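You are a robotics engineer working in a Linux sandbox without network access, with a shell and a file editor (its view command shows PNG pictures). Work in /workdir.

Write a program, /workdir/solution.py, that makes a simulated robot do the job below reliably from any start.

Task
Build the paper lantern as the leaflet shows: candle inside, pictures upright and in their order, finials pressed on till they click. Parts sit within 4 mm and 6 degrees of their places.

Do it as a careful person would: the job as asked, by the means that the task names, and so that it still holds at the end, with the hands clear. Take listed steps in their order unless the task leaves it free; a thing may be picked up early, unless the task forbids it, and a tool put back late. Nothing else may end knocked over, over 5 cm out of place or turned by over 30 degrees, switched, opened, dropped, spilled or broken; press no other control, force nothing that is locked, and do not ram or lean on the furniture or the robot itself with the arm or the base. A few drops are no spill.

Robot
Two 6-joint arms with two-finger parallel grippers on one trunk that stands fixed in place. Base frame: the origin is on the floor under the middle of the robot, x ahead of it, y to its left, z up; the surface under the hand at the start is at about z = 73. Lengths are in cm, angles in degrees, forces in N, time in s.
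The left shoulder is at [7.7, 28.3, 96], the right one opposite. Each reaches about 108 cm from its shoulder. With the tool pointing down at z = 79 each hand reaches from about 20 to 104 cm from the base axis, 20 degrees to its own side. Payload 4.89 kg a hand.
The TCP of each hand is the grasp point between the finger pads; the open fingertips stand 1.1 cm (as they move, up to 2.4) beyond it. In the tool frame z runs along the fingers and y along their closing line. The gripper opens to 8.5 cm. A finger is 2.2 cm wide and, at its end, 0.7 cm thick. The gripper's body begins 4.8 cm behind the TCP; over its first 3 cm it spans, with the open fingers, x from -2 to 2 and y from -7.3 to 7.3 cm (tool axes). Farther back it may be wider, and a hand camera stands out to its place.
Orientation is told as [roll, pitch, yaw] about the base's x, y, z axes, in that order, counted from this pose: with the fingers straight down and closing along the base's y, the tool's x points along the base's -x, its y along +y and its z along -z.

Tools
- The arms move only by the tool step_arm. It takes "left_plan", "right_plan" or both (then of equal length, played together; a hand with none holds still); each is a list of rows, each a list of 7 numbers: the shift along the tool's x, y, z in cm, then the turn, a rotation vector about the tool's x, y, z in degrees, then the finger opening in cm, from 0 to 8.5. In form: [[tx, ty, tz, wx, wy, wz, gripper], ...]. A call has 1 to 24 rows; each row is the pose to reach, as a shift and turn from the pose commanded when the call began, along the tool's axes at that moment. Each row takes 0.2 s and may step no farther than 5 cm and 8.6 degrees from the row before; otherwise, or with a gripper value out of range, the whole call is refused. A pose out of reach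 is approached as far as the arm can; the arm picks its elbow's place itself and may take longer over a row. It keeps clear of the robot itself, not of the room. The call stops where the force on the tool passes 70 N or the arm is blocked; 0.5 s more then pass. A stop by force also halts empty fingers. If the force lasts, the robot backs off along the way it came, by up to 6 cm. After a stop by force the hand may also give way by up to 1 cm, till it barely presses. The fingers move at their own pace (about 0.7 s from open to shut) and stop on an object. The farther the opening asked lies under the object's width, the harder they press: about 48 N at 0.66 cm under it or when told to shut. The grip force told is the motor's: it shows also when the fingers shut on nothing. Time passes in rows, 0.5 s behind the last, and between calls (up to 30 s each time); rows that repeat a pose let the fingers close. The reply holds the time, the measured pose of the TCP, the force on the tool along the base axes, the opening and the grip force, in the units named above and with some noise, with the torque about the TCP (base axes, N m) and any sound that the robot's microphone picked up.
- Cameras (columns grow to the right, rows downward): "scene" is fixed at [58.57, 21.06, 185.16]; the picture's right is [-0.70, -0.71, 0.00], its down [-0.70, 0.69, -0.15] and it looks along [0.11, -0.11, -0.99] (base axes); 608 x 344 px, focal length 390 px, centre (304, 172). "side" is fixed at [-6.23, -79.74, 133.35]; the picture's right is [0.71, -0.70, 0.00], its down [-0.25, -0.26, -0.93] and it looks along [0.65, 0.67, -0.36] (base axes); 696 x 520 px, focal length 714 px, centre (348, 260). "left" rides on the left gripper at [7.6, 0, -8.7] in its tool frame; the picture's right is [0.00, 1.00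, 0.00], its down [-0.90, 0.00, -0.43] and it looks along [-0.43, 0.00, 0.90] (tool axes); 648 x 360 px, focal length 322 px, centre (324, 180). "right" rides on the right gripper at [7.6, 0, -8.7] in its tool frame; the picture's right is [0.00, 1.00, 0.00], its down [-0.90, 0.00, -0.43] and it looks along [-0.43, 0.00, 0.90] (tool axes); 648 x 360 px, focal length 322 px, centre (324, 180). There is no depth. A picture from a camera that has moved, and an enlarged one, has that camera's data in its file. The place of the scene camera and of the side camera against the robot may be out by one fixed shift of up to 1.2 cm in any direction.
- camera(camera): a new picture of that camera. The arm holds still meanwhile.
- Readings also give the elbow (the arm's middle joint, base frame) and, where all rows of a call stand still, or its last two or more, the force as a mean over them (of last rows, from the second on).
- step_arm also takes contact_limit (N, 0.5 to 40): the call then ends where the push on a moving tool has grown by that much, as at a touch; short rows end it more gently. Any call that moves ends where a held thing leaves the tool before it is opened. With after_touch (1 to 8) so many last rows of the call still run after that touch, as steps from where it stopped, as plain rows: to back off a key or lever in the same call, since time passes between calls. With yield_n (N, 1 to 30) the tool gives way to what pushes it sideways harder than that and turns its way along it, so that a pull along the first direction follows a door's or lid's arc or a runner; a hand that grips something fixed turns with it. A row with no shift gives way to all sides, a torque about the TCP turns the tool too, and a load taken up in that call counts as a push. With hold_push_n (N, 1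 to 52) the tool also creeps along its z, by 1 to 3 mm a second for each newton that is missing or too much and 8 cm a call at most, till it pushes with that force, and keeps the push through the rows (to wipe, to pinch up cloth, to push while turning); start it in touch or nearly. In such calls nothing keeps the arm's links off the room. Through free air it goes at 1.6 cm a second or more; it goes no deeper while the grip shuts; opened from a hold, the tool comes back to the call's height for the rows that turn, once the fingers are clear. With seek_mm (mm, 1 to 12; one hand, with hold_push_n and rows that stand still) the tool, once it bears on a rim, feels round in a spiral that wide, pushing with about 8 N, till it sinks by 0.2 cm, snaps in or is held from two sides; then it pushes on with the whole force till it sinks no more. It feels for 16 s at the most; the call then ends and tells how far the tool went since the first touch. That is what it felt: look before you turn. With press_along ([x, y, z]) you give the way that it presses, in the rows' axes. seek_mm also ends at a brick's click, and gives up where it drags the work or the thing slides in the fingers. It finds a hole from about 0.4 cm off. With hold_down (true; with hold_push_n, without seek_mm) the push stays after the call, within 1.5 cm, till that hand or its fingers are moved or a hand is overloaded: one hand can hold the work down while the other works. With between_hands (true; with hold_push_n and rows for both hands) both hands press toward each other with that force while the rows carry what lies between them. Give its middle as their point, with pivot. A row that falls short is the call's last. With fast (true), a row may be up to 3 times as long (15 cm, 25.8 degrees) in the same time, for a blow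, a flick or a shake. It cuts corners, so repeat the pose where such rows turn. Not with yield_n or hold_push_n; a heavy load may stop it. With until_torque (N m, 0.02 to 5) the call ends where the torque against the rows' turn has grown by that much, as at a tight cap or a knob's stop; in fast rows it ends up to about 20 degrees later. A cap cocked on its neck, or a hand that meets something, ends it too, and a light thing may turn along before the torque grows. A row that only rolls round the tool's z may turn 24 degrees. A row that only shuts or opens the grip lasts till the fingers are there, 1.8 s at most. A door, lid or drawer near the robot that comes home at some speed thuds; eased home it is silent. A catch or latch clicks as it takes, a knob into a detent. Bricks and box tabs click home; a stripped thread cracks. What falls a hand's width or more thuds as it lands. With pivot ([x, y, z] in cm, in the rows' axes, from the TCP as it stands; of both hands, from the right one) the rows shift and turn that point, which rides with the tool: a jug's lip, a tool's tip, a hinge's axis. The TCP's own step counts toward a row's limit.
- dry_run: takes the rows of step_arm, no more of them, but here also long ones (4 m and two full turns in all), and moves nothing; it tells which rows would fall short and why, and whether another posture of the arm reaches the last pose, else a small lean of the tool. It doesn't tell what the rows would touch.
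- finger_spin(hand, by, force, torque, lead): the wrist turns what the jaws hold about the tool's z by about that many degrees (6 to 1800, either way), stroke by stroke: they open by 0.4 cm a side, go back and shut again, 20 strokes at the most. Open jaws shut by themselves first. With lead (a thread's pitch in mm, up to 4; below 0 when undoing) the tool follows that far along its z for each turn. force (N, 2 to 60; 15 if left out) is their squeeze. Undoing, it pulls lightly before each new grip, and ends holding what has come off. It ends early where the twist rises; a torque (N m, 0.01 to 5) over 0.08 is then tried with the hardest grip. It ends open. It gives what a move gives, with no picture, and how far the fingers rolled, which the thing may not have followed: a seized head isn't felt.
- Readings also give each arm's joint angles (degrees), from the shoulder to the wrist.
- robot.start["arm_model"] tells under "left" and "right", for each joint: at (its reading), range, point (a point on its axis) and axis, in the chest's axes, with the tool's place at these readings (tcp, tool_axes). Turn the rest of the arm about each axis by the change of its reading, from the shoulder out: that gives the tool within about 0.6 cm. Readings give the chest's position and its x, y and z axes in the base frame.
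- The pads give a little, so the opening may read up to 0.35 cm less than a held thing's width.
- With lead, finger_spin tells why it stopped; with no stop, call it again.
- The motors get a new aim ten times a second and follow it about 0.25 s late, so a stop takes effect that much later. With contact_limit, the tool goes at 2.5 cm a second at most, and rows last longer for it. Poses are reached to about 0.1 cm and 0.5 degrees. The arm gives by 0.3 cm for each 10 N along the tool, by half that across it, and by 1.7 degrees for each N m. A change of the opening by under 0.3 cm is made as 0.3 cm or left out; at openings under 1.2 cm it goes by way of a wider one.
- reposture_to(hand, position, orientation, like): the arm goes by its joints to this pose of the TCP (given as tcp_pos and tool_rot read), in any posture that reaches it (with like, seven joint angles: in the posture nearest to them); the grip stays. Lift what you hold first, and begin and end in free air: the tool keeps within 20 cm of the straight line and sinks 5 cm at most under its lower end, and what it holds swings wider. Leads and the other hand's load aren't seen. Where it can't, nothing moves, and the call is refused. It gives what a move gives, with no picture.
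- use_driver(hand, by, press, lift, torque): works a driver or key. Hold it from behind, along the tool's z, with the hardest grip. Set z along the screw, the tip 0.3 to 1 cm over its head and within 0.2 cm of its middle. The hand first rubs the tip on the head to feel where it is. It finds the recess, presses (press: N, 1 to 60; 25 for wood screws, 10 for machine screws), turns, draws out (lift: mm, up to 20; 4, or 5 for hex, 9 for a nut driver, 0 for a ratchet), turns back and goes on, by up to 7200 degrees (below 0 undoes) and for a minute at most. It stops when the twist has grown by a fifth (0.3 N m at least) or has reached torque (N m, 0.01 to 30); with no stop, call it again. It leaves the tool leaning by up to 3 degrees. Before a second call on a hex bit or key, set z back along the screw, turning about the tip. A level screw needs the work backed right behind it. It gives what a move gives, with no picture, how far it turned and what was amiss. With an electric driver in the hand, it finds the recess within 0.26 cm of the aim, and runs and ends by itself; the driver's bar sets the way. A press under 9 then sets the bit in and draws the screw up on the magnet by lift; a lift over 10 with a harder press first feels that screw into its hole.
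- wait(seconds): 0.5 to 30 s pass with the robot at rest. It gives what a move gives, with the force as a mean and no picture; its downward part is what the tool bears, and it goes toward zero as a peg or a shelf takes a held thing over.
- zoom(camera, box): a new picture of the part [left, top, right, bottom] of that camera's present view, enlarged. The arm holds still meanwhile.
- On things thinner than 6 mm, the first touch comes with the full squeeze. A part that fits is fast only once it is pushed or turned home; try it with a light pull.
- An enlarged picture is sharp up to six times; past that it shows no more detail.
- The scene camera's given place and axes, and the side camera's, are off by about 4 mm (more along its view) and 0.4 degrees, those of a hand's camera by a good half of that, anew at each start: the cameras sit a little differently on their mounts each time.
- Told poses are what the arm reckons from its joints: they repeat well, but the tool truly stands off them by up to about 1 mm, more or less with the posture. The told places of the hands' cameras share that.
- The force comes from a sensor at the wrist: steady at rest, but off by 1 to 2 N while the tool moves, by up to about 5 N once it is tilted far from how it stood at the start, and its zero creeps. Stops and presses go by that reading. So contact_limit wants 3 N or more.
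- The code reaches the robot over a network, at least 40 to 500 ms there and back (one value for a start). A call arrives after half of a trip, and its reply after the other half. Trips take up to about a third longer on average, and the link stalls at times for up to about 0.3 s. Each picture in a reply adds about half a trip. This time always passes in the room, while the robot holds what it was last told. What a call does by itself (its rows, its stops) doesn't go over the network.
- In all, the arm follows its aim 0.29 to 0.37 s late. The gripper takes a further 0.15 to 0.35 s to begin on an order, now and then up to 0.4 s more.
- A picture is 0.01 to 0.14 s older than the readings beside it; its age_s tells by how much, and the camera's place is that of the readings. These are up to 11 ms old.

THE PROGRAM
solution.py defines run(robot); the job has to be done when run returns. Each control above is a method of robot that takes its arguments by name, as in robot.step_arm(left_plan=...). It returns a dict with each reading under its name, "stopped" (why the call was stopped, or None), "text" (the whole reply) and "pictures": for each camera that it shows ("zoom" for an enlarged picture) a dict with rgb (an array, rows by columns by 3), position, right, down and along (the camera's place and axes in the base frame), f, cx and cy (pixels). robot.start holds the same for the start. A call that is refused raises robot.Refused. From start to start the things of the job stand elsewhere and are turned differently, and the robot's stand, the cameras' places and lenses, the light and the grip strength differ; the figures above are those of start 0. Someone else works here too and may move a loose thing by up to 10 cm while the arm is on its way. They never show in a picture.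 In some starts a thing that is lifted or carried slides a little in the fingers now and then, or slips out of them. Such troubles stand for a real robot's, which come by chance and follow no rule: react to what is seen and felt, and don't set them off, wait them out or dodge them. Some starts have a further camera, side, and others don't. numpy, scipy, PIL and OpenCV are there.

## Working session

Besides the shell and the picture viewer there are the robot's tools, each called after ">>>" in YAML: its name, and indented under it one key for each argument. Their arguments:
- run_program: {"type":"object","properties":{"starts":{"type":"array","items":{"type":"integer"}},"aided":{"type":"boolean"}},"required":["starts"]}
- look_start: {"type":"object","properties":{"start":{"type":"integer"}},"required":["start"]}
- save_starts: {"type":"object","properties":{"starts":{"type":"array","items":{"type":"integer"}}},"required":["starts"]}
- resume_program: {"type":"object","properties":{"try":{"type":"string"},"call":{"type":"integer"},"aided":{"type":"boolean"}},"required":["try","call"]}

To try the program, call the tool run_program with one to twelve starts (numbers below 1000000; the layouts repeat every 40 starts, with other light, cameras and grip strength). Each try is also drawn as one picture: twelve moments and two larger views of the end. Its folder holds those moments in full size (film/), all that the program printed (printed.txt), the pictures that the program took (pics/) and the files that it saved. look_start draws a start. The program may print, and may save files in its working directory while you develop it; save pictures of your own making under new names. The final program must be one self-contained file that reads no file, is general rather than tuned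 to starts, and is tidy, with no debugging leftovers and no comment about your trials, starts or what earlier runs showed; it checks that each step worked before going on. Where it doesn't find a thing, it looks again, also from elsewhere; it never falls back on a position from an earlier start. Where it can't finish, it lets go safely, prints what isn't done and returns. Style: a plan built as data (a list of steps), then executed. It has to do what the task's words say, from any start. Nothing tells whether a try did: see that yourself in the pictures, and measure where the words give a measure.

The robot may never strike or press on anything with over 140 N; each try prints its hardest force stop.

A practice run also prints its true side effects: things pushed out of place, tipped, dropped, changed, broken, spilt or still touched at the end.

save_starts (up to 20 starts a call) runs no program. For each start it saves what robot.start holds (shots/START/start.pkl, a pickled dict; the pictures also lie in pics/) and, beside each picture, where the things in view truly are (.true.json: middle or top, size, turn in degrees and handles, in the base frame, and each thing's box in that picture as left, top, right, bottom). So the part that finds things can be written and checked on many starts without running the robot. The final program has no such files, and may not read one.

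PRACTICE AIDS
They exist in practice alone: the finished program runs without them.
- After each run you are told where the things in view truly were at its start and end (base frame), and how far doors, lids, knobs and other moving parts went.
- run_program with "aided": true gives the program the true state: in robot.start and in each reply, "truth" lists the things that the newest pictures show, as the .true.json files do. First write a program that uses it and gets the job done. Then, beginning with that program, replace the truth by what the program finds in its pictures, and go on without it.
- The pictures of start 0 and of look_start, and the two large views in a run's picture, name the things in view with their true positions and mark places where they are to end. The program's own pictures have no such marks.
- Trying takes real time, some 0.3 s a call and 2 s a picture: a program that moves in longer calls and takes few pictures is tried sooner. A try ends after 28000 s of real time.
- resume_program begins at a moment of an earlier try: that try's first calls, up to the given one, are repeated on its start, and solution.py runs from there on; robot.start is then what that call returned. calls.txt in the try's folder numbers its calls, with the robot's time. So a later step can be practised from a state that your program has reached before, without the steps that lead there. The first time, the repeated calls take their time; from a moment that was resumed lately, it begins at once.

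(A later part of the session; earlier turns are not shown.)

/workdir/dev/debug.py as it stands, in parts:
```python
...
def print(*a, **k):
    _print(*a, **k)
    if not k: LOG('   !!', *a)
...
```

```bash
cd /workdir && cat src/g_joining.py src/h_plan.py
```

```text
# ---------------------------------------------------------------- picking up and setting down

def standing_body(part, reach):
    """How a part that stands or lies on the table may differ from where it is thought to be."""
    if part.shape is POST and tilt_of(part.T) < 10:
        return Body([part], part.T, (0.4, 0.4, 0.05, 1, 1, 2), (reach / 2, reach / 2, 0, 0, 0, 3))
    if part.shape in (PANEL, STRIP) and tilt_of(part.T) < 10:
        return Body([part], part.T, (0.5, 0.3, 0.05, 1.5, 0, 1.5), (reach, reach / 2, 0, 0, 0, 2))
    lying = 10 < tilt_of(part.T) < 170
    twist = 20 if part.shape is FINIAL and lying else 4 if lying or part.shape in (FRAME, PLINTH) else 0
    return Body([part], pose(part.middle()), (1, 1, 0.05, 0, 0, twist), (reach, reach, 0, 0, 0, twist))


def look_again(bench, arm, part, reach=0.8):
    """Corrects the part's place from where the hand stands; tells whether the part is there."""
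    body = standing_body(part, reach)
    fit([bench.picture(arm, part.corners(), 1.5)], [body], bench.besides([part]))
    if body.agreement > 0.5:
        body.accept()
    return body.agreement > 0.5


def reach_for(bench, arm, part, hold):
    """Brings the open hand round the part, with a look on the way and one on arrival."""
    for _ in range(3):
        T = part.T @ hold.T
        bench.travel(arm, hold.backed_off(T), min(WIDE_OPEN, hold.opening + 2.5))
        if not look_again(bench, arm, part):
            raise Lost(f"the {part.name} is not where it was")
        if apart(T, part.T @ hold.T)[0] < 0.6:
            break
    T = part.T @ hold.T
    arm.line(hold.backed_off(T), hold.opening, settle=2)
    if arm.line(T, step=0.4, contact_limit=7) or not look_again(bench, arm, part) or apart(T, part.T @ hold.T)[0] > 0.6:
        arm.line(hold.backed_off(T), step=1.5)
        raise Lost(f"the {part.name} is not between the fingers")


def grip(bench, arm, part, hold):
    bench.park(bench.other(arm))
    reach_for(bench, arm, part, hold)
    arm.set_jaws(0)
    if abs(arm.opening - hold.width + 0.1) > 0.4:
        let_go(arm, hold)
        raise Lost(f"the {part.name} was not gripped")
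    arm.take(part)
    arm.grip[1, 3] -= apply(arm.grip, hold.T[:3, 3])[1]


def pick_up(bench, arm, part, hold):
    lift = lift_for(bench, part)
    grip(bench, arm, part, hold)
    for _ in range(3):
        if arm.rise(arm.source[2, 3] + lift - part.T[2, 3], step=0.5, contact_limit=15) is None:
            return
    raise Trouble(f"the {part.name} is stuck")


def let_go(arm, hold):
    arm.held = None
    arm.set_jaws(hold.opening)
    arm.line(hold.backed_off(arm.aim), step=1.5, settle=0)


def bring(arm, T, **options):
    """Moves the held part to T."""
    return arm.line(T @ inverse(arm.grip), **options)


def put_down(bench, arm, T, hold):
    """Carries the held part to a resting place and leaves it there."""
    part = arm.held
    bench.travel(arm, raised(T, lift_for(bench, Thing(part.name, part.shape, T), part)) @ inverse(arm.grip))
    bring(arm, raised(T, -0.3), step=0.25, settle=0, contact_limit=4)
    let_go(arm, hold)
    part.T = T


# ---------------------------------------------------------------- seats

ANY_TURN, QUARTER_TURNS, HALF_TURNS = range(0, 360, 15), (0, 90, 180, 270), (0, 180)


class Seat:
    """Where a part belongs on a base.

    The part meets its guides at the height entry above its home, and is free of all round it
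    at the height clear.
    """

    def __init__(self, base, offset, turns, entry, clear=None):
        self.base, self.offset, self.turns, self.entry, self.clear = base, offset, turns, entry, clear or entry

    def home(self, angle=0):
        return self.base.T @ self.offset @ turn(Z, angle)

    def homes(self):
        return {angle: self.home(angle) for angle in self.turns}

    def nearest_turn(self, part):
        relative = inverse(self.home()) @ part.T
        angle = math.degrees(math.atan2(relative[1, 0] - relative[0, 1], relative[0, 0] + relative[1, 1]))
        return angle if self.turns is ANY_TURN else round(angle / self.turns[1]) * self.turns[1]

    def above(self, part, height):
        """The pose of the part this high over its home."""
        return raised(self.home(self.nearest_turn(part)), height)

    def approach(self, part):
        """The height at which a carried part arrives."""
        return self.clear + 1.8 + SAG.get(part.shape, 0)


def lantern_body(bench, reach):
    """The pieces of the lantern that have next to no play."""
    plinth = bench.built[0]
    firm = [thing for thing in bench.built if thing.shape in (PLINTH, POST, FRAME)]
    return Body(firm, plinth.T, (0.5, 0.5, 0.08, 0, 0, 1.5), (reach, reach, 0.1, 0, 0, 3 * reach))


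# ---------------------------------------------------------------- measuring a held part

def held_body(arm, wide, slide=0.0):
    """How the part in the fingers may differ from where it is thought to be: mostly along the pads."""
    frame = arm.T @ pose((fingertip(arm.width) - 1) * Z)
    search = (0.7, 0.15, 0.9, 1, 8, 1) if wide else (0.3, 0.05, 0.3, 0, 2, 0)
    if arm.held.shape in (FRAME, FINIAL):
        search = np.add(search, (0, 0, 0, 3, 0, 3))
    return Body(placed([arm.held], pose(-slide * Z)), frame, (0.5, 0.1, 0.5, 1.5, 5, 1.5), search)


def meeting_points(part, seat):
    """The part's foot, and the mouth of the seat that it is to enter."""
    corners = part.shape.corners
    foot = np.c_[corners[:, :2], np.minimum(corners[:, 2], 2.5)]
    return np.vstack([apply(part.T, foot), apply(seat.above(part, seat.entry), foot[:4])])


def watch(bench, arm, seat, hold):
    """Takes the other hand to where it sees the held part and its seat from a new side."""
    part, observer = arm.held, bench.other(arm)
    points = meeting_points(part, seat)
    own, present = (unit(points.mean(0) - (each.T @ CAMERA)[:3, 3]) for each in (arm, observer))
    down = seat.above(part, 0) @ inverse(arm.grip)
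    keep_off = np.vstack([arm.balls(down), arm.balls(hold.backed_off(down))])
    watching = apart(observer.T, PARKED[observer.side])[0] > 2

    def merit(sight):
        crosswise = abs(cross(unit(own * (X + Y)), unit(sight * (X + Y)))[2])
        return 2 * min(crosswise, 0.8) - abs(sight[2]) / 2 - watching * (sight @ present > 0.93)

    elevations = (14, 22, 32) if part.shape is FRAME else (22, 34, 48)
    if not (bench.look_at(observer, points, elevations, (26, 34, 44), merit, keep_off) or watching
            or bench.look_at(observer, points, (10, 28, 40, 56), (22, 30, 52, 64), merit, keep_off)):
        raise Trouble(f"the {part.name} cannot be watched")


def measure(bench, arm, seat, wide):
    """Finds the held part and its seat in both hands' pictures; tells for each whether it was made out."""
    part, observer = arm.held, bench.other(arm)
    points = meeting_points(part, seat)
    pictures = [bench.picture(each, points, 2.5 if wide else 1.3) for each in (arm, observer)]
    if wide and part.shape in (POST, PANEL, CANDLE):
        pictures.append(bench.picture(observer, np.vstack([points, part.corners()]), 1.5))
    if seat.base is bench.built[0]:
        guide, riders = lantern_body(bench, 0.8 if wide else 0.3), bench.built
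    else:
        guide, riders = standing_body(seat.base, 0.8 if wide else 0.3), []
    held, others = held_body(arm, wide), bench.besides([part] + guide.things)
    fit(pictures, [held, guide], others)
    for slide in (1.2, 2.4, 3.6) if wide else ():
        if held.agreement < 0.8:
            lower_down = held_body(arm, wide, slide)
            fit(pictures, [lower_down, guide], others)
            held = max(held, lower_down, key=lambda body: body.agreement)
    if held.agreement > 0.55:
        part.T = rigid(held.placed()[0].T)
        arm.grip = inverse(arm.T) @ part.T
    if guide.agreement > 0.55:
        guide.accept(riders)
    return held.agreement > (0.55 if wide else 0.78), guide.agreement > 0.55


def line_up(bench, arm, seat, hold):
    """Measures and corrects till the part hangs straight over its seat."""
    part, wide, misses = arm.held, True, 0
    for _ in range(9):
        part_seen, seat_seen = measure(bench, arm, seat, wide)
        target = seat.above(part, seat.clear + 0.5)
        shift, angle = apart(part.T, target)
        if part_seen and seat_seen:
            if shift < 0.3 and angle < 1.5:
                return
            over = raised(target, max(part.T[2, 3] - target[2, 3], 0))
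            if shift > 1 and part.T[2, 3] < target[2, 3]:
                arm.rise(target[2, 3] - part.T[2, 3], step=1)
            if apart(part.T, over)[0] > 0.6:
                bring(arm, over, step=0.5, settle=0, contact_limit=6)
            bring(arm, target, step=0.5, settle=0, contact_limit=6)
        elif wide:
            misses += 1
            if misses == 3:
                break
            if not seat_seen:
                find_lantern(bench, bench.other(arm))
            bench.travel(arm, seat.above(part, seat.approach(part)) @ inverse(arm.grip))
            watch(bench, arm, seat, hold)
        wide = not (part_seen and seat_seen)
    raise Trouble(f"the {part.name} could not be lined up with its seat")


# ---------------------------------------------------------------- joining

def hover(arm, T):
    """Brings the held part's foot finely to T.  The arm stands a little off any aim, so it tries several."""
    shape, random = arm.held.shape, np.random.default_rng(0)
    foot = shape.corners[:4] * (X + Y)
    allowed = np.array((0.07, 0.04) if shape in (PANEL, STRIP) else (0.05, 0.05))
    aim = T
    for attempt in range(10):
        sway = nudge((attempt > 1) * random.uniform(-1, 1, 6) * (0, 0, 0, 0.5, 0.5, 0))
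        bring(arm, aim @ sway, step=0.4, settle=0)
        miss = (apply(inverse(T) @ arm.held.T, foot) - foot)[:, :2]
        if np.all(np.abs(miss) < allowed * (1 + 0.08 * attempt)):
            return
        aim = aim @ nudge(-0.7 * difference(T, arm.held.T) * (1, 1, 0, 0, 0, 1))


def lower(arm, seat, offset):
    """Feels the part down into its seat, entering with this offset; gives how far it has stayed above it."""
    part = arm.held
    home = seat.above(part, 0)
    mouth = raised(home, seat.entry) @ pose(offset)
    if part.T[2, 3] < mouth[2, 3] + 0.7 or not bring(arm, raised(mouth, 0.4), step=0.4, settle=0, contact_limit=4):
        hover(arm, raised(mouth, 0.4))
        hand = inverse(raised(mouth, part.T[2, 3] - mouth[2, 3])) @ arm.aim
        stages = [(raised(mouth, -min(0.6, seat.entry / 2)), 0.08, 8), (raised(home, 0.45), 0.4, 10),
                  (raised(home, -0.3), 0.08, 7)]
        for T, step, limit in stages:
            if part.T[2, 3] - T[2, 3] > 0.25 and arm.line(T @ hand, step=step, settle=0, contact_limit=limit):
                break
    return part.T[2, 3] - home[2, 3]


ENTRY_OFFSETS = [(0, 0, 0), (0, 0, 0), (0, 0.08, 0), (0, -0.08, 0), (0, 0, 0), (0.1, 0, 0), (-0.1, 0, 0),
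                 (0, 0, 0), (0, 0.16, 0), (0, -0.16, 0)]
SNAP_FORCE = 48


def push_down(arm, force):
    arm.play([arm.aim] * 8, hold_push_n=force, press_along=list(map(float, -arm.T[2, :3])))


def join(bench, part, seat, move):
    """Picks the part up and sets it into its seat."""
    arm, hold = move.arm, move.hold
    pick_up(bench, arm, part, hold)
    bench.travel(arm, raised(seat.home(move.turn), seat.approach(part)) @ inverse(arm.grip))
    for attempt, offset in enumerate(ENTRY_OFFSETS):
        if attempt != 1 and not any(offset):
            watch(bench, arm, seat, hold)
        line_up(bench, arm, seat, hold)
        left = lower(arm, seat, offset)
        if left < (0.7 if part.shape is FINIAL else 0.3):
            break
        arm.rise(seat.clear + 0.5 - left, step=0.6)
    else:
        raise Trouble(f"the {part.name} does not go in")
    if part.shape is FINIAL and not arm.snapped:
        push_down(arm, SNAP_FORCE)
    let_go(arm, hold)
    if not is_seated(bench, part, seat):
        raise Lost(f"the {part.name} has not stayed in its seat")


def is_seated(bench, part, seat):
    """Looks whether the part is at home in its seat, and books it if so."""
    guess = Thing(part.name, part.shape, seat.above(part, 0))
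    for arm in sorted(bench.arms, key=lambda arm: -np.linalg.norm(arm.T[:3, 3] - guess.middle())) * 2:
        camera = arm.T @ CAMERA
        if unit(guess.middle() - camera[:3, 3]) @ camera[:3, 2] < 0.85 and not bench.look_at(arm, guess.corners(), (35, 50, 65)):
            continue
        body = Body([guess], guess.T, (0.3, 0.3, 0.3, 1, 1, 1), (0.25, 0.25, 0.5, 0, 0, 0))
        fit([bench.picture(arm, guess.corners(), 1.5)], [body], bench.besides([part]))
        if body.agreement > 0.5 and np.linalg.norm(body.six[:3]) < 0.4:
            part.T = guess.T
            bench.built.append(part)
            return True
        bench.park(arm)
    return False


def press_home(bench, part):
    """Presses on the part's top with shut fingers till it snaps; tells whether it did."""
    top = apply(part.T, part.shape.corners[4:].mean(0))
    for arm, yaw in itertools.product(bench.arms, (0, 45, -45, 90, -90)):
        T = hand_pose(top + (fingertip(0) + 0.6) * Z, yaw)
        if min(bench.room(arm, alone=True).at(raised(T, height), 0) for height in (0, 4)) > 0:
            bench.park(bench.other(arm))
            bench.travel(arm, raised(T, 4), 0)
            arm.snapped = False
            arm.line(raised(T, -1.2), step=0.2, settle=0, contact_limit=4)
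            push_down(arm, 52)
            arm.line(raised(T, 4), step=1.5)
            return arm.snapped
    return False


# ---------------------------------------------------------------- when a part is not as planned

def free_spots(bench, part, arm):
    """Places on the table or a tray with room round them for the part, the nearest to the arm first."""
    size = np.linalg.norm(part.shape.corners - part.shape.middle, axis=1).max() + 3.5
    disc = np.array([(x, y, 0.75, 0.3) for x, y in itertools.product(np.arange(-size, size, 0.8), repeat=2)
                     if math.hypot(x, y) < size])
    around, (x, y, _) = Solids(bench.besides([part])), apply(MIRROR[arm.side], SHOULDER)
    spots = [on_table(*spot) for spot in itertools.product(np.arange(bench.front + size, bench.back - size, 3.0),
                                                           np.arange(-50, 70, 4.0))]
    spots.sort(key=lambda spot: math.hypot(spot[0, 3] - x, spot[1, 3] - y) + 0.5 * apart(spot, part.T)[0])
    return (spot for spot in spots if around.gap(moved_balls(spot, disc)) > 0)


def lay_elsewhere(bench, part, seat, arms):
    """Lays a part that cannot go straight to its seat so that it can be taken anew."""
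    source = part.T
    for spot in itertools.islice(free_spots(bench, part, arms[0]), 0, 24, 3):
        stops = []
        for rest, yaw in itertools.product(RESTS[part.shape], range(0, 360, 30)):
            part.T = spot @ turn(Z, yaw) @ rest
            set_down(bench, part)
            onward = choose_move(bench, part, seat.homes(), seat.approach(part), HOLDS[part.shape], arms)
            if onward:
                stops.append((onward.cost, part.T))
        part.T, stops = source, [T for _, T in sorted(stops, key=lambda stop: stop[0])]
        for some in (stops[:3], stops[3:]):
            move = choose_move(bench, part, dict(enumerate(some)), 4, HOLDS[part.shape] + LAYING_HOLDS.get(part.shape, []), arms)
            if move:
                pick_up(bench, move.arm, part, move.hold)
                return put_down(bench, move.arm, some[move.turn], move.hold)
    raise Trouble(f"there is no way to bring the {part.name} to its seat")


def install(bench, name, seat, arms):
    """Brings a loose part of this name into the seat; gives the part and the arm that did it."""
    for _ in range(6):
        moves = [(choose_move(bench, part, seat.homes(), seat.approach(part), HOLDS[part.shape], arms), part)
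                 for part in bench.loose(name)]
        move, part = min(moves, key=lambda pair: pair[0].cost if pair[0] else math.inf)
        try:
            if move is None:
                lay_elsewhere(bench, part, seat, arms)
                continue
            join(bench, part, seat, move)
        except Lost as lost:
            print(f"{lost}: looking for it")
            for arm in bench.arms:
                arm.set_jaws(max(arm.opening, 2.5))
            if np.linalg.norm((part.T - seat.home())[:2, 3]) > 2 or not is_seated(bench, part, seat):
                find_again(bench, part)
                continue
        return part, move.arm
    raise Trouble(f"the {name} keeps getting away")


# ---------------------------------------------------------------- the steps of the leaflet

RING_HOLDS = [Hold(hand_pose((0, 0, DECK + 0.12), yaw), 6.0, 8.2) for yaw in range(0, 360, 15)]


def working_places(bench, plinth):
    """Free places for the plinth, the best first: near the right arm, with a corner towards it."""
    shoulder = apply(MIRROR["right"], SHOULDER)
    around = Solids(bench.besides([plinth]))
    panels = Solids([thing for thing in bench.things if thing.shape is PANEL])
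    rim = np.array([(*point, 0.3) for point in PLINTH.edges[:, :3]]) - [0, 0, 0.6, 0]
    places = []
    for x, y in itertools.product(np.arange(bench.front + 9.5, plinth.T[0, 3] + 3), plinth.T[1, 3] + np.arange(-16, 12)):
        radial = math.degrees(math.atan2(y - shoulder[1], x - shoulder[0]))
        twist = (radial - yaw_of(plinth.T)) % 90 - 45
        T = upright((x, y, plinth.T[2, 3]), yaw_of(plinth.T) + twist)
        if panels.gap(np.array([[x, y, TABLE + 8, 0]])) > 15:
            places.append((math.hypot(x - shoulder[0], y - shoulder[1]) + 0.1 * apart(plinth.T, T)[0], T))
    start = min(around.gap(moved_balls(plinth.T, rim)), 1.0)
    for _, T in sorted(places, key=lambda place: place[0]):
        gaps = [around.gap(moved_balls(at, rim)) for at in between(plinth.T, T, 1.0)]
        if min(gaps) > start - 0.2 and gaps[-1] > 1.5:
            yield T


def set_plinth(bench):
    """Slides the plinth by its ring to where both hands reach over the lantern."""
    plinth = bench.named("plinth")[0]
    bench.built = [plinth]
    for _ in range(4):
        places = list(itertools.islice(working_places(bench, plinth), 6))
        move = choose_move(bench, plinth, dict(enumerate(places[:1])), 3, RING_HOLDS, bench.arms[::-1]) or \
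            choose_move(bench, plinth, dict(enumerate(places)), 3, RING_HOLDS, bench.arms[::-1])
        if move is None or (apart(plinth.T, places[0])[0] < 2 and apart(plinth.T, places[0])[1] < 8):
            return
        arm = move.arm
        try:
            grip(bench, arm, plinth, move.hold)
            bring(arm, places[move.turn], step=0.7)
            let_go(arm, move.hold)
            if not look_again(bench, arm, plinth):
                raise Lost("the plinth has not followed the fingers")
            return
        except Lost as lost:
            print(f"{lost}: looking for it")
            arm.line(raised(arm.aim, 6), WIDE_OPEN, step=1.5)
            find_lantern(bench, arm)


def free_corner(bench, height):
    """Of the plinth's corners that have no part at this height yet, the one farthest from the left arm."""
    towards = apply(inverse(bench.built[0].T), apply(MIRROR["left"], SHOULDER))
    taken = [apply(inverse(bench.built[0].T), thing.T[:3, 3]) for thing in bench.built]
    free = [(x, y, height) for x, y in CORNERS if all(np.linalg.norm(place - (x, y, height)) > 1 for place in taken)]
    return pose(max(free, key=lambda place: np.linalg.norm(towards - place)))


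def side(bench, number):
    """The sides of the plinth counted anticlockwise from above, from the side of the first panel."""
    plinth, sides = bench.built[0], [turn(Z, 90 * k) @ pose(PITCH * Y) for k in range(4)]
    panels = [thing for thing in bench.built if thing.shape is PANEL]
    if panels:
        towards = apply(inverse(plinth.T), panels[0].T[:3, 3])
        first = max(range(4), key=lambda k: sides[k][:3, 3] @ towards)
    else:
        towards = apply(inverse(plinth.T), apply(MIRROR["right"], SHOULDER))
        first = min(range(4), key=lambda k: (sides[k][:3, 3] + sides[k - 1][:3, 3]) @ towards)
    return sides[(first + number) % 4]


RIM = DECK + POST_TOP - TENON
PIN_LENGTH = PIN_TOP - POST_TOP


def groove_seat(bench, number, height):
    return Seat(bench.built[0], raised(side(bench, number), height), HALF_TURNS, RIM - height, RIM - height + PIN_LENGTH)


def fit_holder(bench):
    install(bench, "holder", Seat(bench.built[0], pose(DECK * Z), ANY_TURN, 0.7), bench.arms)


def fit_candle(bench):
    install(bench, "candle", Seat(bench.named("holder")[0], pose(0.6 * Z), ANY_TURN, 1.6), bench.arms)


def fit_post(bench):
    install(bench, "post", Seat(bench.built[0], free_corner(bench, DECK - TENON), QUARTER_TURNS, TENON), bench.arms)


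def fit_panel(bench, name, number):
    install(bench, name + " panel", groove_seat(bench, number, DECK), bench.arms[::-1])


def fit_strip(bench, number):
    install(bench, "strip", groove_seat(bench, number, DECK + PANEL_HEIGHT), bench.arms[::-1])


def fit_frame(bench):
    install(bench, "frame", Seat(bench.built[0], pose(RIM * Z), QUARTER_TURNS, PIN_LENGTH), bench.arms[::-1])


def fit_finial(bench):
    finial, arm = install(bench, "finial", Seat(bench.built[0], free_corner(bench, RIM + 1), ANY_TURN, PIN_LENGTH - 1), bench.arms)
    if not (arm.snapped or press_home(bench, finial)):
        print("a finial was pressed on, but was not heard to click")


def fit_lid(bench):
    install(bench, "lid", Seat(bench.built[0], pose((RIM + 1 - LID_PLUG) * Z), ANY_TURN, LID_PLUG, 1.0), bench.arms)


PLAN = [
    ("find the parts", survey, ()),
    ("set the plinth within reach", set_plinth, ()),
    ("holder into the ring", fit_holder, ()),
    ("candle into the holder", fit_candle, ()),
    *[(f"post {k + 1}", fit_post, ()) for k in range(4)],
    *[(f"{name} panel", fit_panel, (name, -k)) for k, name in enumerate(("bamboo", "chrysanthemum", "orchid", "plum"))],
    *[(f"lattice strip {k + 1}", fit_strip, (-k,)) for k in range(4)],
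    ("top frame", fit_frame, ()),
    *[(f"finial {k + 1}", fit_finial, ()) for k in range(4)],
    ("lid", fit_lid, ()),
]
```

```bash
cd /workdir && cat dev/debug.py dev/plan_test.py dev/lib.py dev/sf.py dev/lay.py
```

```text
# ======================= development harness
import pickle, sys, time as _time, traceback
np.set_printoptions(suppress=True, linewidth=200)
class Spy:
    def __init__(s, robot): s.r, s.start, s.calls, s.pics = robot, robot.start, 0, 0; s.Refused = robot.Refused; s.quiet = False
    def __getattr__(s, name):
        f = getattr(s.r, name)
        def g(**kw):
            s.calls += 1
            out = f(**kw)
            if 'clock' in out: s.clock = out['clock']
            if name == 'step_arm' and not s.quiet:
                t = out['text']; extra = [l for l in t.split('\n') if l and not l.startswith(('left_', 'right_', 'clock', 'chest')) and 'joints allow' not in l]
                side = 'left' if 'left_plan' in kw else 'right'
                LOG(f"   #{s.calls} {side[0]} n={len(kw[side+'_plan'])} g={kw[side+'_plan'][-1][6]:.1f} {dict((k,v) for k,v in kw.items() if 'plan' not in k) or ''} -> {out[side+'_tcp_pos']} {out[side+'_tool_rot']} o={out[side+'_opening']} F={out[side+'_wrist_force']} {(out['stopped'] or '')[:60]} {' '.join(l for l in extra if l != out['stopped'] and not l.startswith('stopped in row'))[:300]}")
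            return out
        return g
_log = open('log.txt', 'w') if __name__ != 'offline' else None
def LOG(*a): print(*a, file=_log, flush=True)
def show6(T): return np.round(np.r_[T[:3, 3], Rotation.from_matrix(T[:3, :3]).as_euler('xyz', degrees=True)], 2)
_count = [0]
_picture = Bench.picture
def picture(self, arm, *a, **k):
    p = _picture(self, arm, *a, **k); self.robot.pics += 1; p.number = self.robot.pics; return p
Bench.picture = picture
def pack(p): return dict(side=p.arm.side, mount=p.arm.mount.copy(), balls=p.balls.astype(np.float32), focal=p.focal, centre=p.centre, hand=p.hand, number=p.number)
SHAPES = {id(v): k for k, v in list(globals().items()) if isinstance(v, Shape)}
def packt(t): return (t.name, SHAPES.get(id(t.shape)) or t.shape.solids, t.T.copy())
_fit = fit
_recs = open('fits.pkl', 'wb') if __name__ != 'offline' else None
QUIET = [False]
def fit(pictures, bodies, others):
    rec = dict(pics=[pack(p) for p in pictures], bodies=[([packt(t) for t in b.things], b.origin.copy(), b.spread, b.search) for b in bodies], others=[packt(t) for t in others])
    quiet = QUIET[0]; QUIET[0] = True
    _fit(pictures, bodies, others); QUIET[0] = quiet
    if quiet: return
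    _count[0] += 1; rec['id'] = _count[0]; rec['six'] = [b.six.copy() for b in bodies]; pickle.dump(rec, _recs); _recs.flush()
    LOG(f"   fit{_count[0]} {[p.number for p in pictures]} " + ' | '.join(f"{b.things[0].name}{'+' * (len(b.things) > 1)} {b.agreement:.2f} {np.round(b.six, 2)}" for b in bodies))
_calibrate = calibrate
def calibrate(pictures, plinth, others):
    QUIET[0] = True; m = _calibrate(pictures, plinth, others); QUIET[0] = False
    LOG('   calib', np.round(m, 3), [np.round(difference(np.eye(4), a.mount), 2) for a in {p.arm: 0 for p in pictures}], show6(plinth.T)); return m
_likely = likely_places
def likely_places(pictures, things, known, area, *a):
    t = _time.process_time(); out = _likely(pictures, things, known, area, *a)
    pickle.dump(dict(id=0, likely=things[0].name, pics=[pack(p) for p in pictures], known=[packt(t) for t in known], area=area), _recs)
    LOG('   likely', things[0].name, [p.number for p in pictures], ' '.join(f"({T[0,3]:.1f},{T[1,3]:.1f},{yaw_of(T):.0f}):{m:.2f}" for T, m in out), f"{_time.process_time()-t:.1f}s"); return out

import warnings; warnings.filterwarnings('ignore', message='Gimbal')
_choose = choose_move
def choose_move(bench, part, *a):
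    t = _time.process_time(); m = _choose(bench, part, *a)
    if sys._getframe(1).f_code.co_name != 'lay_elsewhere' or len(a[2]) > len(HOLDS.get(part.shape, [])): LOG('   move', part.name, m and (round(m.cost, 2), m.arm.side, show6(m.hold.T @ FINGERS_DOWN), m.turn), f"{_time.process_time()-t:.1f}s"); return m
_lower = lower
def lower(arm, seat, offset):
    r = _lower(arm, seat, offset); LOG(f'   lower {arm.held.name} left {r:.2f} {offset}'); return r
_print = print
def print(*a, **k):
    _print(*a, **k)
    if not k: LOG('   !!', *a)
_hover = hover
def hover(arm, T):
    c = arm.robot.calls; arm.robot.quiet = True
    try: _hover(arm, T)
    finally: arm.robot.quiet = False
    LOG(f'   hover {arm.robot.calls - c} calls', np.round(difference(T, arm.held.T), 2))
def dump(bench, k):
    d = dict(things=[packt(t) for t in bench.things], bounds=[packt(t) for t in bench.bounds], built=[bench.things.index(t) for t in bench.built],
             mounts=[a.mount for a in bench.arms], jaws=[a.jaws for a in bench.arms], step=k, calls=bench.robot.calls,
             rest={n: v for n, v in vars(bench).items() if n in ('front', 'back')})
    pickle.dump(d, open(f'state{k}.pkl', 'wb'))
def unpackt(t): return Thing(t[0], globals()[t[1]] if isinstance(t[1], str) else Shape(t[1]), rigid(t[2]))
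def restore(bench, path):
    d = pickle.load(open(path, 'rb'))
    bench.things = [unpackt(t) for t in d['things']]; bench.bounds = [unpackt(t) for t in d['bounds']]; bench.built = [bench.things[i] for i in d['built']]
    for a, m, j in zip(bench.arms, d['mounts'], d['jaws']): a.mount, a.jaws = m, j
    vars(bench).update(d['rest']); bench.robot.calls = d['calls']; return d['step']
RESUME, STOP = None, 99
def run(robot):
    t = _time.time(); spy = Spy(robot); spy.clock = 0
    if RESUME: spy.start = robot.wait(seconds=0.5)
    bench = Bench(spy); first = restore(bench, RESUME) if RESUME else 0
    spy.calls += bool(RESUME)
    for k, (name, step, args) in enumerate(PLAN[:STOP]):
        if k < first: continue
        dump(bench, k); LOG(f"== {k} {name} call {spy.calls} t={spy.clock:.0f} real={_time.time()-t:.0f}")
        try: step(bench, *args)
        except Exception as e:
            LOG(traceback.format_exc()); print('FAILED', k, name, repr(e)); return
    dump(bench, k + 1); print('done', spy.calls)
"""kinematic dry run of the planner on saved worlds: plan_test.py [-v] state files"""
__name__='offline'
exec(open('/workdir/dev/lib.py').read())
class FakeRobot:
    class Refused(Exception): pass
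    def __init__(s):
        s.T={k:PARKED[k].copy() for k in PARKED}; s.g={k:8.5 for k in PARKED}; s.calls=0; s.rows=0; s.q={}; s.start=s.reply(); s.width=0
    def reply(s):
        r={'stopped':None,'text':'heard: snap'}
        for k in s.T:
            q=joints_for(k,s.T[k])
            if q is None: print('   !! out of range',k,show6(s.T[k])); q=s.q[k]
            s.q[k]=q
            r.update({k+'_tcp_pos':s.T[k][:3,3],k+'_tool_rot':Rotation.from_matrix((s.T[k]@FINGERS_DOWN)[:3,:3]).as_euler('xyz',degrees=True),k+'_joint angles':np.insert(q,2,0),k+'_opening':s.g[k],k+'_wrist_force':[0,0,0]})
        return r
    def step_arm(s,**kw):
        k='left' if 'left_plan' in kw else 'right'; rows=kw[k+'_plan']; s.calls+=1; s.rows+=len(rows)+2.5
        P=[np.eye(4)]+[nudge(r[:6]) for r in rows]
        for a,b in zip(P,P[1:]): assert apart(a,b)[0]<5 and apart(a,b)[1]<8.6,apart(a,b)
        s.T[k]=s.T[k]@P[-1]; s.g[k]=rows[-1][6] or s.width; return s.reply()
def fit(pictures,bodies,others):
    for b in bodies: b.agreement=1
Bench.picture=lambda *a,**k:None
_g=grip
def grip(bench,arm,part,hold):
    bench.robot.width=hold.width; _g(bench,arm,part,hold)
_j=join
def join(bench,part,seat,m):
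    if V: print('   move',part.name,(round(m.cost,2),m.arm.side,show6(m.hold.T@FINGERS_DOWN),m.turn))
    COSTS.append(f'{m.arm.side[0]}{m.cost:.1f}'); _j(bench,part,seat,m)
_l=lay_elsewhere
def lay_elsewhere(*a): t=time.time(); _l(*a); COSTS.append(f'LAY({time.time()-t:.0f}s)')
_d=Room.detour
def detour(*a): t=time.time(); r=_d(*a); COSTS.append(f'DETOUR({r and len(r)},{time.time()-t:.0f}s)'); return r
Room.detour=detour
V='-v' in sys.argv; COSTS=[]
import warnings; warnings.filterwarnings('ignore')
def load(path):
    d=pickle.load(open(path,'rb')); r=FakeRobot(); b=Bench(r)
    b.things=[unpackt(t) for t in d['things']]; b.bounds=[unpackt(t) for t in d['bounds']]; b.built=[b.things[i] for i in d['built']]
    for t in b.things: t.T=rigid(t.T)
    vars(b).update(d['rest']); b.back=b.back or b.named('stand')[0].T[0,3]+5; return b,d['step']
def go(b,first):
    COSTS.clear()
    for name,step,args in PLAN[first:]:
        t=time.time()
        try: step(b,*args)
        except Trouble as e: COSTS.append(f'TROUBLE {name}: {e}'); break
        if V: print(name,f'{time.time()-t:.1f}s',b.robot.calls,show6(b.built[-1].T))
    return b
for path in [a for a in sys.argv[1:] if a.endswith('pkl')]:
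    t=time.time(); b=go(*load(path)); print(path.split('/')[-2],show6(b.built[0].T)[[0,1,5]],' '.join(COSTS),f'{b.robot.rows*0.2:.0f}s cpu {time.time()-t:.0f}s',flush=True)
import glob, pickle, sys, time
for f in sorted(glob.glob('/workdir/src/[a-z]_*.py')):
    exec(compile(open(f).read(), f, 'exec'), globals())
class FakeArm:
    def __init__(s, side): s.side = side; s.mount = np.eye(4)
def load_old(path, arms=None):
    arms = arms or {s: FakeArm(s) for s in ('left', 'right')}
    out = []
    for c in pickle.load(open(path, 'rb')):
        b = moved_balls(pose(c['tp'], c['tR']), hand_balls(min(8.5, c['opening'])))
        out.append(Picture(arms[c['side']], c, c['tp'], b))
    return out, arms
def overlay(pic, things, others=None, gamma=0.7):
    im = np.ascontiguousarray((255 * (pic.rgb / 255) ** gamma).astype(np.uint8))
    t = Trace(pic, things, others or Solids([]), 0.2)
    if t.count:
        off, clear = t.peaks(0.05)
        for uv, o, c in zip(pic.pixels(t.points), off, clear):
            good = c > 0.25 and abs(o) < max(0.06, 0.9 * t.grain)
            cv2.circle(im, (int((uv[0] - .5) * 16), int((uv[1] - .5) * 16)), 20, (0, 255, 0) if good else (255, 0, 0), -1, cv2.LINE_AA, 4)
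    return im
def montage(ims, cols=3, scale=1.0, out='/workdir/dev/a.png'):
    ims = list(ims)
    while len(ims) % cols: ims.append(ims[0] * 0)
    M = np.vstack([np.hstack(ims[k:k + cols]) for k in range(0, len(ims), cols)])
    if scale != 1: M = cv2.resize(M, None, fx=scale, fy=scale, interpolation=cv2.INTER_AREA)
    cv2.imwrite(out, M[:, :, ::-1])
def show6(T): return np.round(np.r_[T[:3, 3], Rotation.from_matrix(T[:3, :3]).as_euler('xyz', degrees=True)], 2)
np.set_printoptions(suppress=True, linewidth=200)
def rect(p,T,a,b,k,st=None):
    U,V=np.meshgrid(np.arange(a[0],a[1],1/k),np.arange(b[1],b[0],-1/k))
    im=np.ascontiguousarray((255*(p.colours(apply(T,np.dstack([U,V,0*U])))/255.)**0.7).astype(np.uint8))
    st=st or (0.5 if k>60 else 1 if k>25 else 5)
    for x in np.arange(math.ceil(a[0]/st)*st,a[1],st): cv2.line(im,(int((x-a[0])*k),0),(int((x-a[0])*k),im.shape[0]),(255,0,0)); cv2.putText(im,f"{x:g}",(int((x-a[0])*k)+2,12),0,.4,(255,0,0))
    for y in np.arange(math.ceil(b[0]/st)*st,b[1],st): cv2.line(im,(0,int((b[1]-y)*k)),(im.shape[1],int((b[1]-y)*k)),(255,0,0)); cv2.putText(im,f"{y:g}",(2,int((b[1]-y)*k)-2),0,.4,(255,0,0))
    return im
def start_pics(n):
    s=pickle.load(open(f'/workdir/shots/{n}/start.pkl','rb')); out=[]
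    for side in ('left','right'):
        T=pose(s[side+'_tcp_pos'],Rotation.from_euler('xyz',s[side+'_tool_rot'],degrees=True).as_matrix())@FINGERS_DOWN
        out.append(Picture(FakeArm(side),s['pictures'][side],T[:3,3],moved_balls(T,hand_balls(8.5))))
    return out
def unpackt(t): return Thing(t[0], globals()[t[1]] if isinstance(t[1], str) else Shape(t[1]), t[2].copy())
def records(run):
    out=[]
    with open(f'/workdir/runs/{run}/fits.pkl','rb') as f:
        try:
            while True: out.append(pickle.load(f))
        except Exception: pass
    return out
def picfiles(run):
    return sorted(f for f in glob.glob(f'/workdir/runs/{run}/pics/*') if not f.endswith('json') and '/000_' not in f)
def unpackp(run,d,arms):
    p=Picture.__new__(Picture); a=arms.setdefault(d['side'],FakeArm(d['side'])); a.mount=d['mount']
    p.arm,p.balls,p.shift,p.focal,p.centre,p.hand,p.number=a,d['balls'].astype(float),np.zeros(3),d['focal'],d['centre'],d['hand'],d['number']
    p.rgb=cv2.imread(picfiles(run)[d['number']-1])[:,:,::-1].astype(np.float32); return p
def load_fit(run,k):
    r=[x for x in records(run) if x['id']==k][0]; arms={}
    pics=[unpackp(run,d,arms) for d in r['pics']]
    bodies=[Body([unpackt(t) for t in b[0]],b[1],b[2],b[3]) for b in r['bodies']]
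    return pics,bodies,[unpackt(t) for t in r['others']],r
def show_fit(run,k,refit=False):
    pics,bodies,others,r=load_fit(run,k)
    if refit: fit(pics,bodies,others); print([(round(b.agreement,2),np.round(b.six,2)) for b in bodies])
    else:
        for b,s in zip(bodies,r['six']): b.six=s
    return [overlay(p,[t for b in bodies for t in b.placed()],Solids(others)) for p in pics]
exec(open('/workdir/dev/lib.py').read())
run=sys.argv[1]; ims=[]
for k in sys.argv[2:]: ims+=show_fit(run,int(k.rstrip('r')),k.endswith('r'))
montage(ims,2 if len(ims) in (2,4) else min(3,len(ims)))
import json,glob,pickle,numpy as np
def truth(n):
    out={}
    for f in glob.glob(f'/workdir/shots/{n}/pics/*.true.json'):
        d=json.load(open(f))
        d=d if isinstance(d,list) else d.get('things',d)
        for t in d:
            key=(t['name'],tuple(np.round(t['centre'],1)))
            out[key]=t
    return list(out.values())
if __name__=='__main__':
  for n in range(40):
    T=truth(n)
    s=pickle.load(open(f'/workdir/shots/{n}/start.pkl','rb'))
    def g(nm): return [t for t in T if t['name'].startswith(nm)]
    def f(t): return '(%.0f,%.0f|%.0f)'%(t['centre'][0],t['centre'][1],t.get('yaw',0))
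    ps=sorted(g('lantern post'),key=lambda t:t['centre'][1])
    print(n,'side' in s['pictures'],'pl',*map(f,g('lantern plinth')),'posts',f(ps[0]),f(ps[-1]),'chr',*map(f,g('chrys')),'fr',*map(f,g('top')),'h',*map(f,g('candle holder')),'c',*map(f,g('battery')),'L',np.round(s['left_tcp_pos']),'R',np.round(s['right_tcp_pos']))
```

View /workdir/start0/pics/000_scene.png

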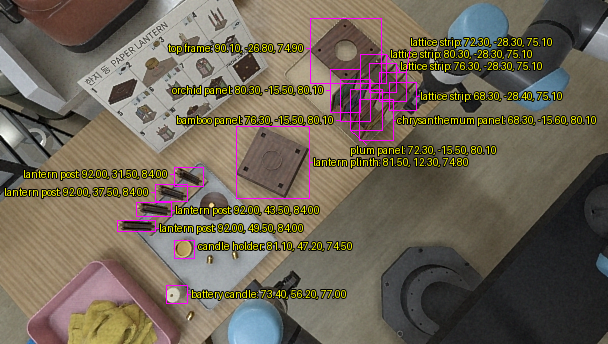

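```bash
cd /workdir && python dev/lay.py | cut -c1-170; ls runs/014_start23; cat runs/014_start23/printed.txt | tail -20
```

```text
0 True pl (82,12|-71) posts (92,32|-90) (92,50|-90) chr (68,-16|-90) fr (90,-27|-90) h (81,47|87) c (73,56|99) L [ 55.  34. 100.] R [ 63. -20. 102.]
1 True pl (77,6|44) posts (92,32|-90) (92,50|-90) chr (66,-17|-85) fr (88,-26|-85) h (68,47|-145) c (66,58|140) L [ 64.  33. 109.] R [ 65. -24. 108.]
2 True pl (76,18|-169) posts (92,36|-90) (92,54|-90) chr (67,-9|-92) fr (89,-21|-92) h (85,41|-110) c (77,63|-153) L [ 62.  50. 100.] R [ 55. -12. 107.]
3 True pl (78,3|-7) posts (93,28|-88) (93,46|-88) chr (67,-20|-92) fr (88,-32|-92) h (73,27|-151) c (68,39|135) L [ 64.  40. 103.] R [ 62. -20. 110.]
4 True pl (82,12|140) posts (96,37|-91) (97,55|-91) chr (73,-11|-91) fr (95,-23|-91) h (82,40|0) c (89,35|-54) L [ 60.  40. 102.] R [ 63. -17. 107.]
5 True pl (84,17|68) posts (93,39|-84) (91,57|-84) chr (67,-13|-86) fr (89,-23|-86) h (79,57|-145) c (85,47|120) L [ 67.  39. 102.] R [ 64. -20. 103.]
6 True pl (86,18|-58) posts (92,42|-90) (92,60|-90) chr (70,-4|-98) fr (90,-18|-98) h (66,68|16) c (86,50|12) L [ 54.  46. 107.] R [ 66. -18. 104.]
7 True pl (84,1|75) posts (92,22|-90) (92,40|-90) chr (66,-26|-84) fr (89,-35|-84) h (82,39|98) c (67,24|-146) L [ 53.  19. 109.] R [ 50. -25. 103.]
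8 True pl (88,3|19) posts (102,22|-90) (102,40|-90) chr (77,-25|-92) fr (98,-37|-92) h (77,20|-105) c (74,48|128) L [ 62.  33. 110.] R [ 63. -25. 110.]
9 True pl (88,4|86) posts (92,32|-90) (92,50|-90) chr (69,-16|-91) fr (90,-28|-91) h (75,49|0) c (78,58|165) L [ 49.  28. 110.] R [ 67. -27. 106.]
10 True pl (88,-12|-167) posts (92,12|-90) (92,30|-90) chr (68,-35|-92) fr (90,-47|-92) h (76,13|176) c (71,39|-8) L [ 63.  23. 105.] R [ 58. -27. 109.]
11 True pl (90,10|2) posts (92,26|-89) (91,44|-89) chr (68,-22|-98) fr (88,-36|-98) h (84,42|-1) c (75,38|138) L [ 65.  34. 108.] R [ 66. -26. 108.]
12 True pl (79,-8|7) posts (92,10|-86) (91,28|-86) chr (66,-35|-88) fr (88,-45|-88) h (84,38|-111) c (74,26|44) L [ 54.  15. 106.] R [ 56. -30. 104.]
13 True pl (81,21|-60) posts (97,42|-90) (97,60|-90) chr (73,-4|-92) fr (94,-16|-92) h (80,61|75) c (80,69|-59) L [ 54.  44. 109.] R [ 56.  -4. 109.]
14 True pl (89,4|-74) posts (97,26|-90) (97,44|-90) chr (75,-21|-106) fr (92,-38|-106) h (77,53|-65) c (72,32|-92) L [ 60.  27. 108.] R [ 62. -17. 100.]
15 True pl (81,9|125) posts (92,32|-90) (92,50|-90) chr (68,-16|-99) fr (88,-31|-99) h (78,48|-14) c (79,59|-157) L [ 61.  26. 103.] R [ 62. -22. 101.]
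16 True pl (86,3|33) posts (93,26|-92) (93,44|-92) chr (68,-21|-93) fr (89,-34|-93) h (86,34|177) c (82,45|-1) L [ 66.  38. 103.] R [ 52. -21. 103.]
17 True pl (90,11|-109) posts (92,31|-85) (90,49|-85) chr (66,-15|-87) fr (89,-25|-87) h (83,46|178) c (66,49|15) L [ 61.  38. 109.] R [ 55. -10. 102.]
18 True pl (91,11|-66) posts (98,33|-90) (98,51|-90) chr (73,-11|-85) fr (95,-21|-85) h (74,41|87) c (75,50|-150) L [ 60.  33. 103.] R [ 54. -16. 101.]
19 True pl (76,-0|-53) posts (92,19|-96) (93,37|-96) chr (67,-28|-80) fr (90,-35|-80) h (71,40|169) c (74,26|3) L [ 53.  19. 110.] R [ 56. -25. 102.]
20 True pl (82,-4|-88) posts (92,22|-90) (92,40|-90) chr (66,-27|-92) fr (87,-40|-92) h (74,48|97) c (86,48|-104) L [ 62.  27. 107.] R [ 61. -33. 103.]
21 True pl (89,10|-162) posts (92,32|-90) (92,50|-90) chr (65,-17|-87) fr (87,-28|-87) h (69,43|-91) c (65,59|13) L [ 70.  33. 101.] R [ 55. -10. 103.]
22 True pl (76,-1|-2) posts (95,22|-88) (94,40|-88) chr (66,-26|-86) fr (88,-36|-86) h (85,34|136) c (68,33|-74) L [ 66.  35. 106.] R [ 63. -24. 101.]
23 True pl (77,-3|5) posts (92,22|-90) (92,40|-90) chr (67,-26|-86) fr (89,-36|-86) h (86,20|-66) c (76,42|-67) L [ 53.  17. 109.] R [ 59. -25. 105.]
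24 True pl (80,4|-16) posts (92,26|-90) (92,44|-90) chr (69,-20|-96) fr (89,-34|-96) h (84,28|12) c (67,31|116) L [ 58.  34. 100.] R [ 61. -26. 101.]
25 True pl (89,-10|137) posts (97,16|-90) (97,34|-90) chr (73,-31|-99) fr (93,-46|-99) h (81,36|166) c (71,33|164) L [ 69.  30. 103.] R [ 54. -27. 104.]
26 True pl (88,7|1) posts (97,32|-90) (97,50|-90) chr (70,-16|-87) fr (93,-27|-87) h (87,44|25) c (92,51|-148) L [ 57.  28. 107.] R [ 68. -19. 101.]
27 True pl (83,7|8) posts (92,32|-90) (92,50|-90) chr (66,-16|-82) fr (89,-24|-82) h (83,48|120) c (86,59|-52) L [ 36.  65. 103.] R [ 59. -14. 103.]
28 True pl (79,-5|2) posts (91,22|-88) (90,40|-88) chr (66,-28|-91) fr (88,-39|-91) h (85,33|-62) c (66,48|83) L [ 54.  16. 109.] R [ 70. -28. 100.]
29 True pl (78,4|100) posts (90,25|-91) (90,43|-91) chr (66,-22|-92) fr (88,-34|-92) h (79,42|156) c (68,53|-70) L [ 69.  32. 104.] R [ 52. -22. 104.]
30 True pl (81,9|-43) posts (97,26|-90) (97,44|-90) chr (74,-18|-106) fr (92,-35|-106) h (81,52|164) c (79,41|-59) L [ 59.  34. 102.] R [ 58. -22. 104.]
31 True pl (83,14|-61) posts (97,36|-90) (97,54|-90) chr (73,-10|-93) fr (94,-23|-93) h (87,63|-12) c (90,43|-135) L [ 64.  45. 108.] R [ 54. -16. 109.]
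32 True pl (85,5|-44) posts (97,26|-90) (97,44|-90) chr (73,-23|-101) fr (92,-38|-101) h (75,54|-168) c (82,37|63) L [ 63.  25. 108.] R [ 70. -31. 101.]
33 True pl (87,2|-161) posts (99,26|-85) (97,44|-85) chr (72,-21|-86) fr (94,-31|-86) h (83,38|146) c (79,52|32) L [ 50.  25. 110.] R [ 62. -29. 100.]
34 True pl (81,-4|84) posts (94,20|-85) (92,38|-85) chr (64,-26|-85) fr (87,-36|-85) h (66,48|-23) c (72,36|-54) L [ 54.  16. 109.] R [ 58. -29. 100.]
35 True pl (83,4|45) posts (98,28|-86) (97,46|-86) chr (73,-20|-86) fr (95,-30|-86) h (90,39|-20) c (74,39|-118) L [ 60.  34. 102.] R [ 59. -20. 105.]
36 True pl (86,-2|71) posts (101,21|-89) (101,39|-89) chr (78,-26|-95) fr (98,-39|-95) h (80,40|64) c (95,42|170) L [ 65.  25. 102.] R [ 65. -21. 100.]
37 True pl (84,12|-92) posts (90,33|-92) (91,51|-92) chr (70,-15|-100) fr (89,-30|-100) h (84,34|-172) c (67,52|9) L [ 63.  36. 107.] R [ 54. -16. 106.]
38 True pl (89,14|71) posts (96,34|-96) (98,52|-96) chr (72,-12|-87) fr (94,-22|-87) h (80,63|-89) c (90,63|-14) L [ 70.  36. 104.] R [ 62. -16. 108.]
39 True pl (89,10|-80) posts (92,32|-90) (92,50|-90) chr (66,-16|-87) fr (89,-26|-87) h (85,37|87) c (66,47|105) L [ 53.  37. 109.] R [ 53. -18. 101.]
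calls.txt
film
film.png
fits.pkl
log.txt
pics
printed.txt
solution.py
state0.pkl
state1.pkl
state10.pkl
state11.pkl
state12.pkl
state13.pkl
state14.pkl
state15.pkl
state16.pkl
state17.pkl
state18.pkl
state2.pkl
state3.pkl
state4.pkl
state5.pkl
state6.pkl
state7.pkl
state8.pkl
state9.pkl
FAILED 18 finial 2 Lost('the finial was not gripped')
```

```bash
cd /workdir && ls runs/00[345]_start0/pics runs/010_start*/pics runs/015_start23 runs/015_start23/pics | head -120; cat dev/r3.py | head -30
```

```text
runs/003_start0/pics:
000_left.json
000_left.png
000_right.json
000_right.png
000_scene.json
000_scene.png
000_side.json
000_side.png
001_zoom.json
001_zoom.png
002_zoom.json
002_zoom.png
003_zoom.json
003_zoom.png
004_zoom.json
004_zoom.png
005_zoom.json
005_zoom.png
006_zoom.json
006_zoom.png
007_zoom.json
007_zoom.png

runs/004_start0/pics:
000_left.json
000_left.png
000_right.json
000_right.png
000_scene.json
000_scene.png
000_side.json
000_side.png
003_left.json
003_left.png
004_zoom.json
004_zoom.png
006_zoom.json
006_zoom.png
007_zoom.json
007_zoom.png
008_zoom.json
008_zoom.png

runs/005_start0/pics:
000_left.json
000_left.png
000_right.json
000_right.png
000_scene.json
000_scene.png
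000_side.json
000_side.png
003_left.json
003_left.png
004_zoom.json
004_zoom.png
006_zoom.json
006_zoom.png
007_zoom.json
007_zoom.png
008_zoom.json
008_zoom.png
009_zoom.json
009_zoom.png
010_zoom.json
010_zoom.png
014_left.json
014_left.png
015_zoom.json
015_zoom.png
016_zoom.json
016_zoom.png
020_left.json
020_left.png
021_zoom.json
021_zoom.png
025_left.json
025_left.png
026_zoom.json
026_zoom.png
029_left.json
029_left.png
031_zoom.json
031_zoom.png

runs/010_start13/pics:
000_left.json
000_left.png
000_right.json
000_right.png
000_scene.json
000_scene.png
000_side.json
000_side.png
003_right.json
003_right.png
006_right.json
006_right.png
010_left.json
010_left.png
012_left.json
012_left.png
015_left.json
015_left.png
018_zoom.json
018_zoom.png
020_zoom.json
020_zoom.png
023_zoom.json
023_zoom.png
027_zoom.json
027_zoom.png
030_zoom.json
030_zoom.png
034_zoom.json
034_zoom.png
037_zoom.json
037_zoom.png
041_zoom.json
import pickle
np.set_printoptions(suppress=True, linewidth=200)
def run(robot):
    f=open('log.txt','w')
    side='right'
    arm=Arm(robot,side); aim=arm.T.copy()
    T0=hand_pose((74,-2,104),74)
    def go(P,tag,**kw):
        nonlocal aim
        r=robot.step_arm(**{side+'_plan':[[*map(float,difference(aim,T)),8.5] for T in P]},**kw); arm.read(r); aim=P[-1]
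        R=lambda T: np.round(Rotation.from_matrix(T[:3,:3]@T0[:3,:3].T).as_rotvec(degrees=True),2)
        print(tag,np.round(aim[:3,3]-T0[:3,3],2),R(aim),'->',np.round(arm.T[:3,3]-T0[:3,3],2),R(arm.T),file=f,flush=True); return r
    go(between(aim,T0)+[T0],'start')
    for k in range(12): go([pose(0.025*X)@aim],'x')
    for k in range(12): go([pose(0.025*Y)@aim],'y')
    for k in range(6): go([pose(-0.025*Y)@aim],'-y')
    for k in range(10): go([pose(aim[:3,3],turn(X,0.15)[:3,:3]@aim[:3,:3])],'rx')
    for k in range(6): go([pose(aim[:3,3],turn(X,-0.15)[:3,:3]@aim[:3,:3])],'-rx')
    for k in range(8): go([raised(aim,-0.08*j) for j in range(1,6)],'z',contact_limit=5)
    for k in range(3): go([aim]*3,'still')
```

```bash
cd /workdir && python -c "
import cv2,glob,numpy as np
fs=sorted(glob.glob('runs/004_start0/pics/00[3-8]*.png'))
print(fs,[cv2.imread(f).shape for f in fs])
ims=[cv2.resize(cv2.imread(f),(648,360)) for f in fs]
cv2.imwrite('dev/a.png',np.vstack([np.hstack(ims[1:3]),np.hstack(ims[3:5])]))
"
```

```text
['runs/004_start0/pics/003_left.png', 'runs/004_start0/pics/004_zoom.png', 'runs/004_start0/pics/006_zoom.png', 'runs/004_start0/pics/007_zoom.png', 'runs/004_start0/pics/008_zoom.png'] [(360, 648, 3), (360, 648, 3), (360, 648, 3), (360, 648, 3), (360, 648, 3)]
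```

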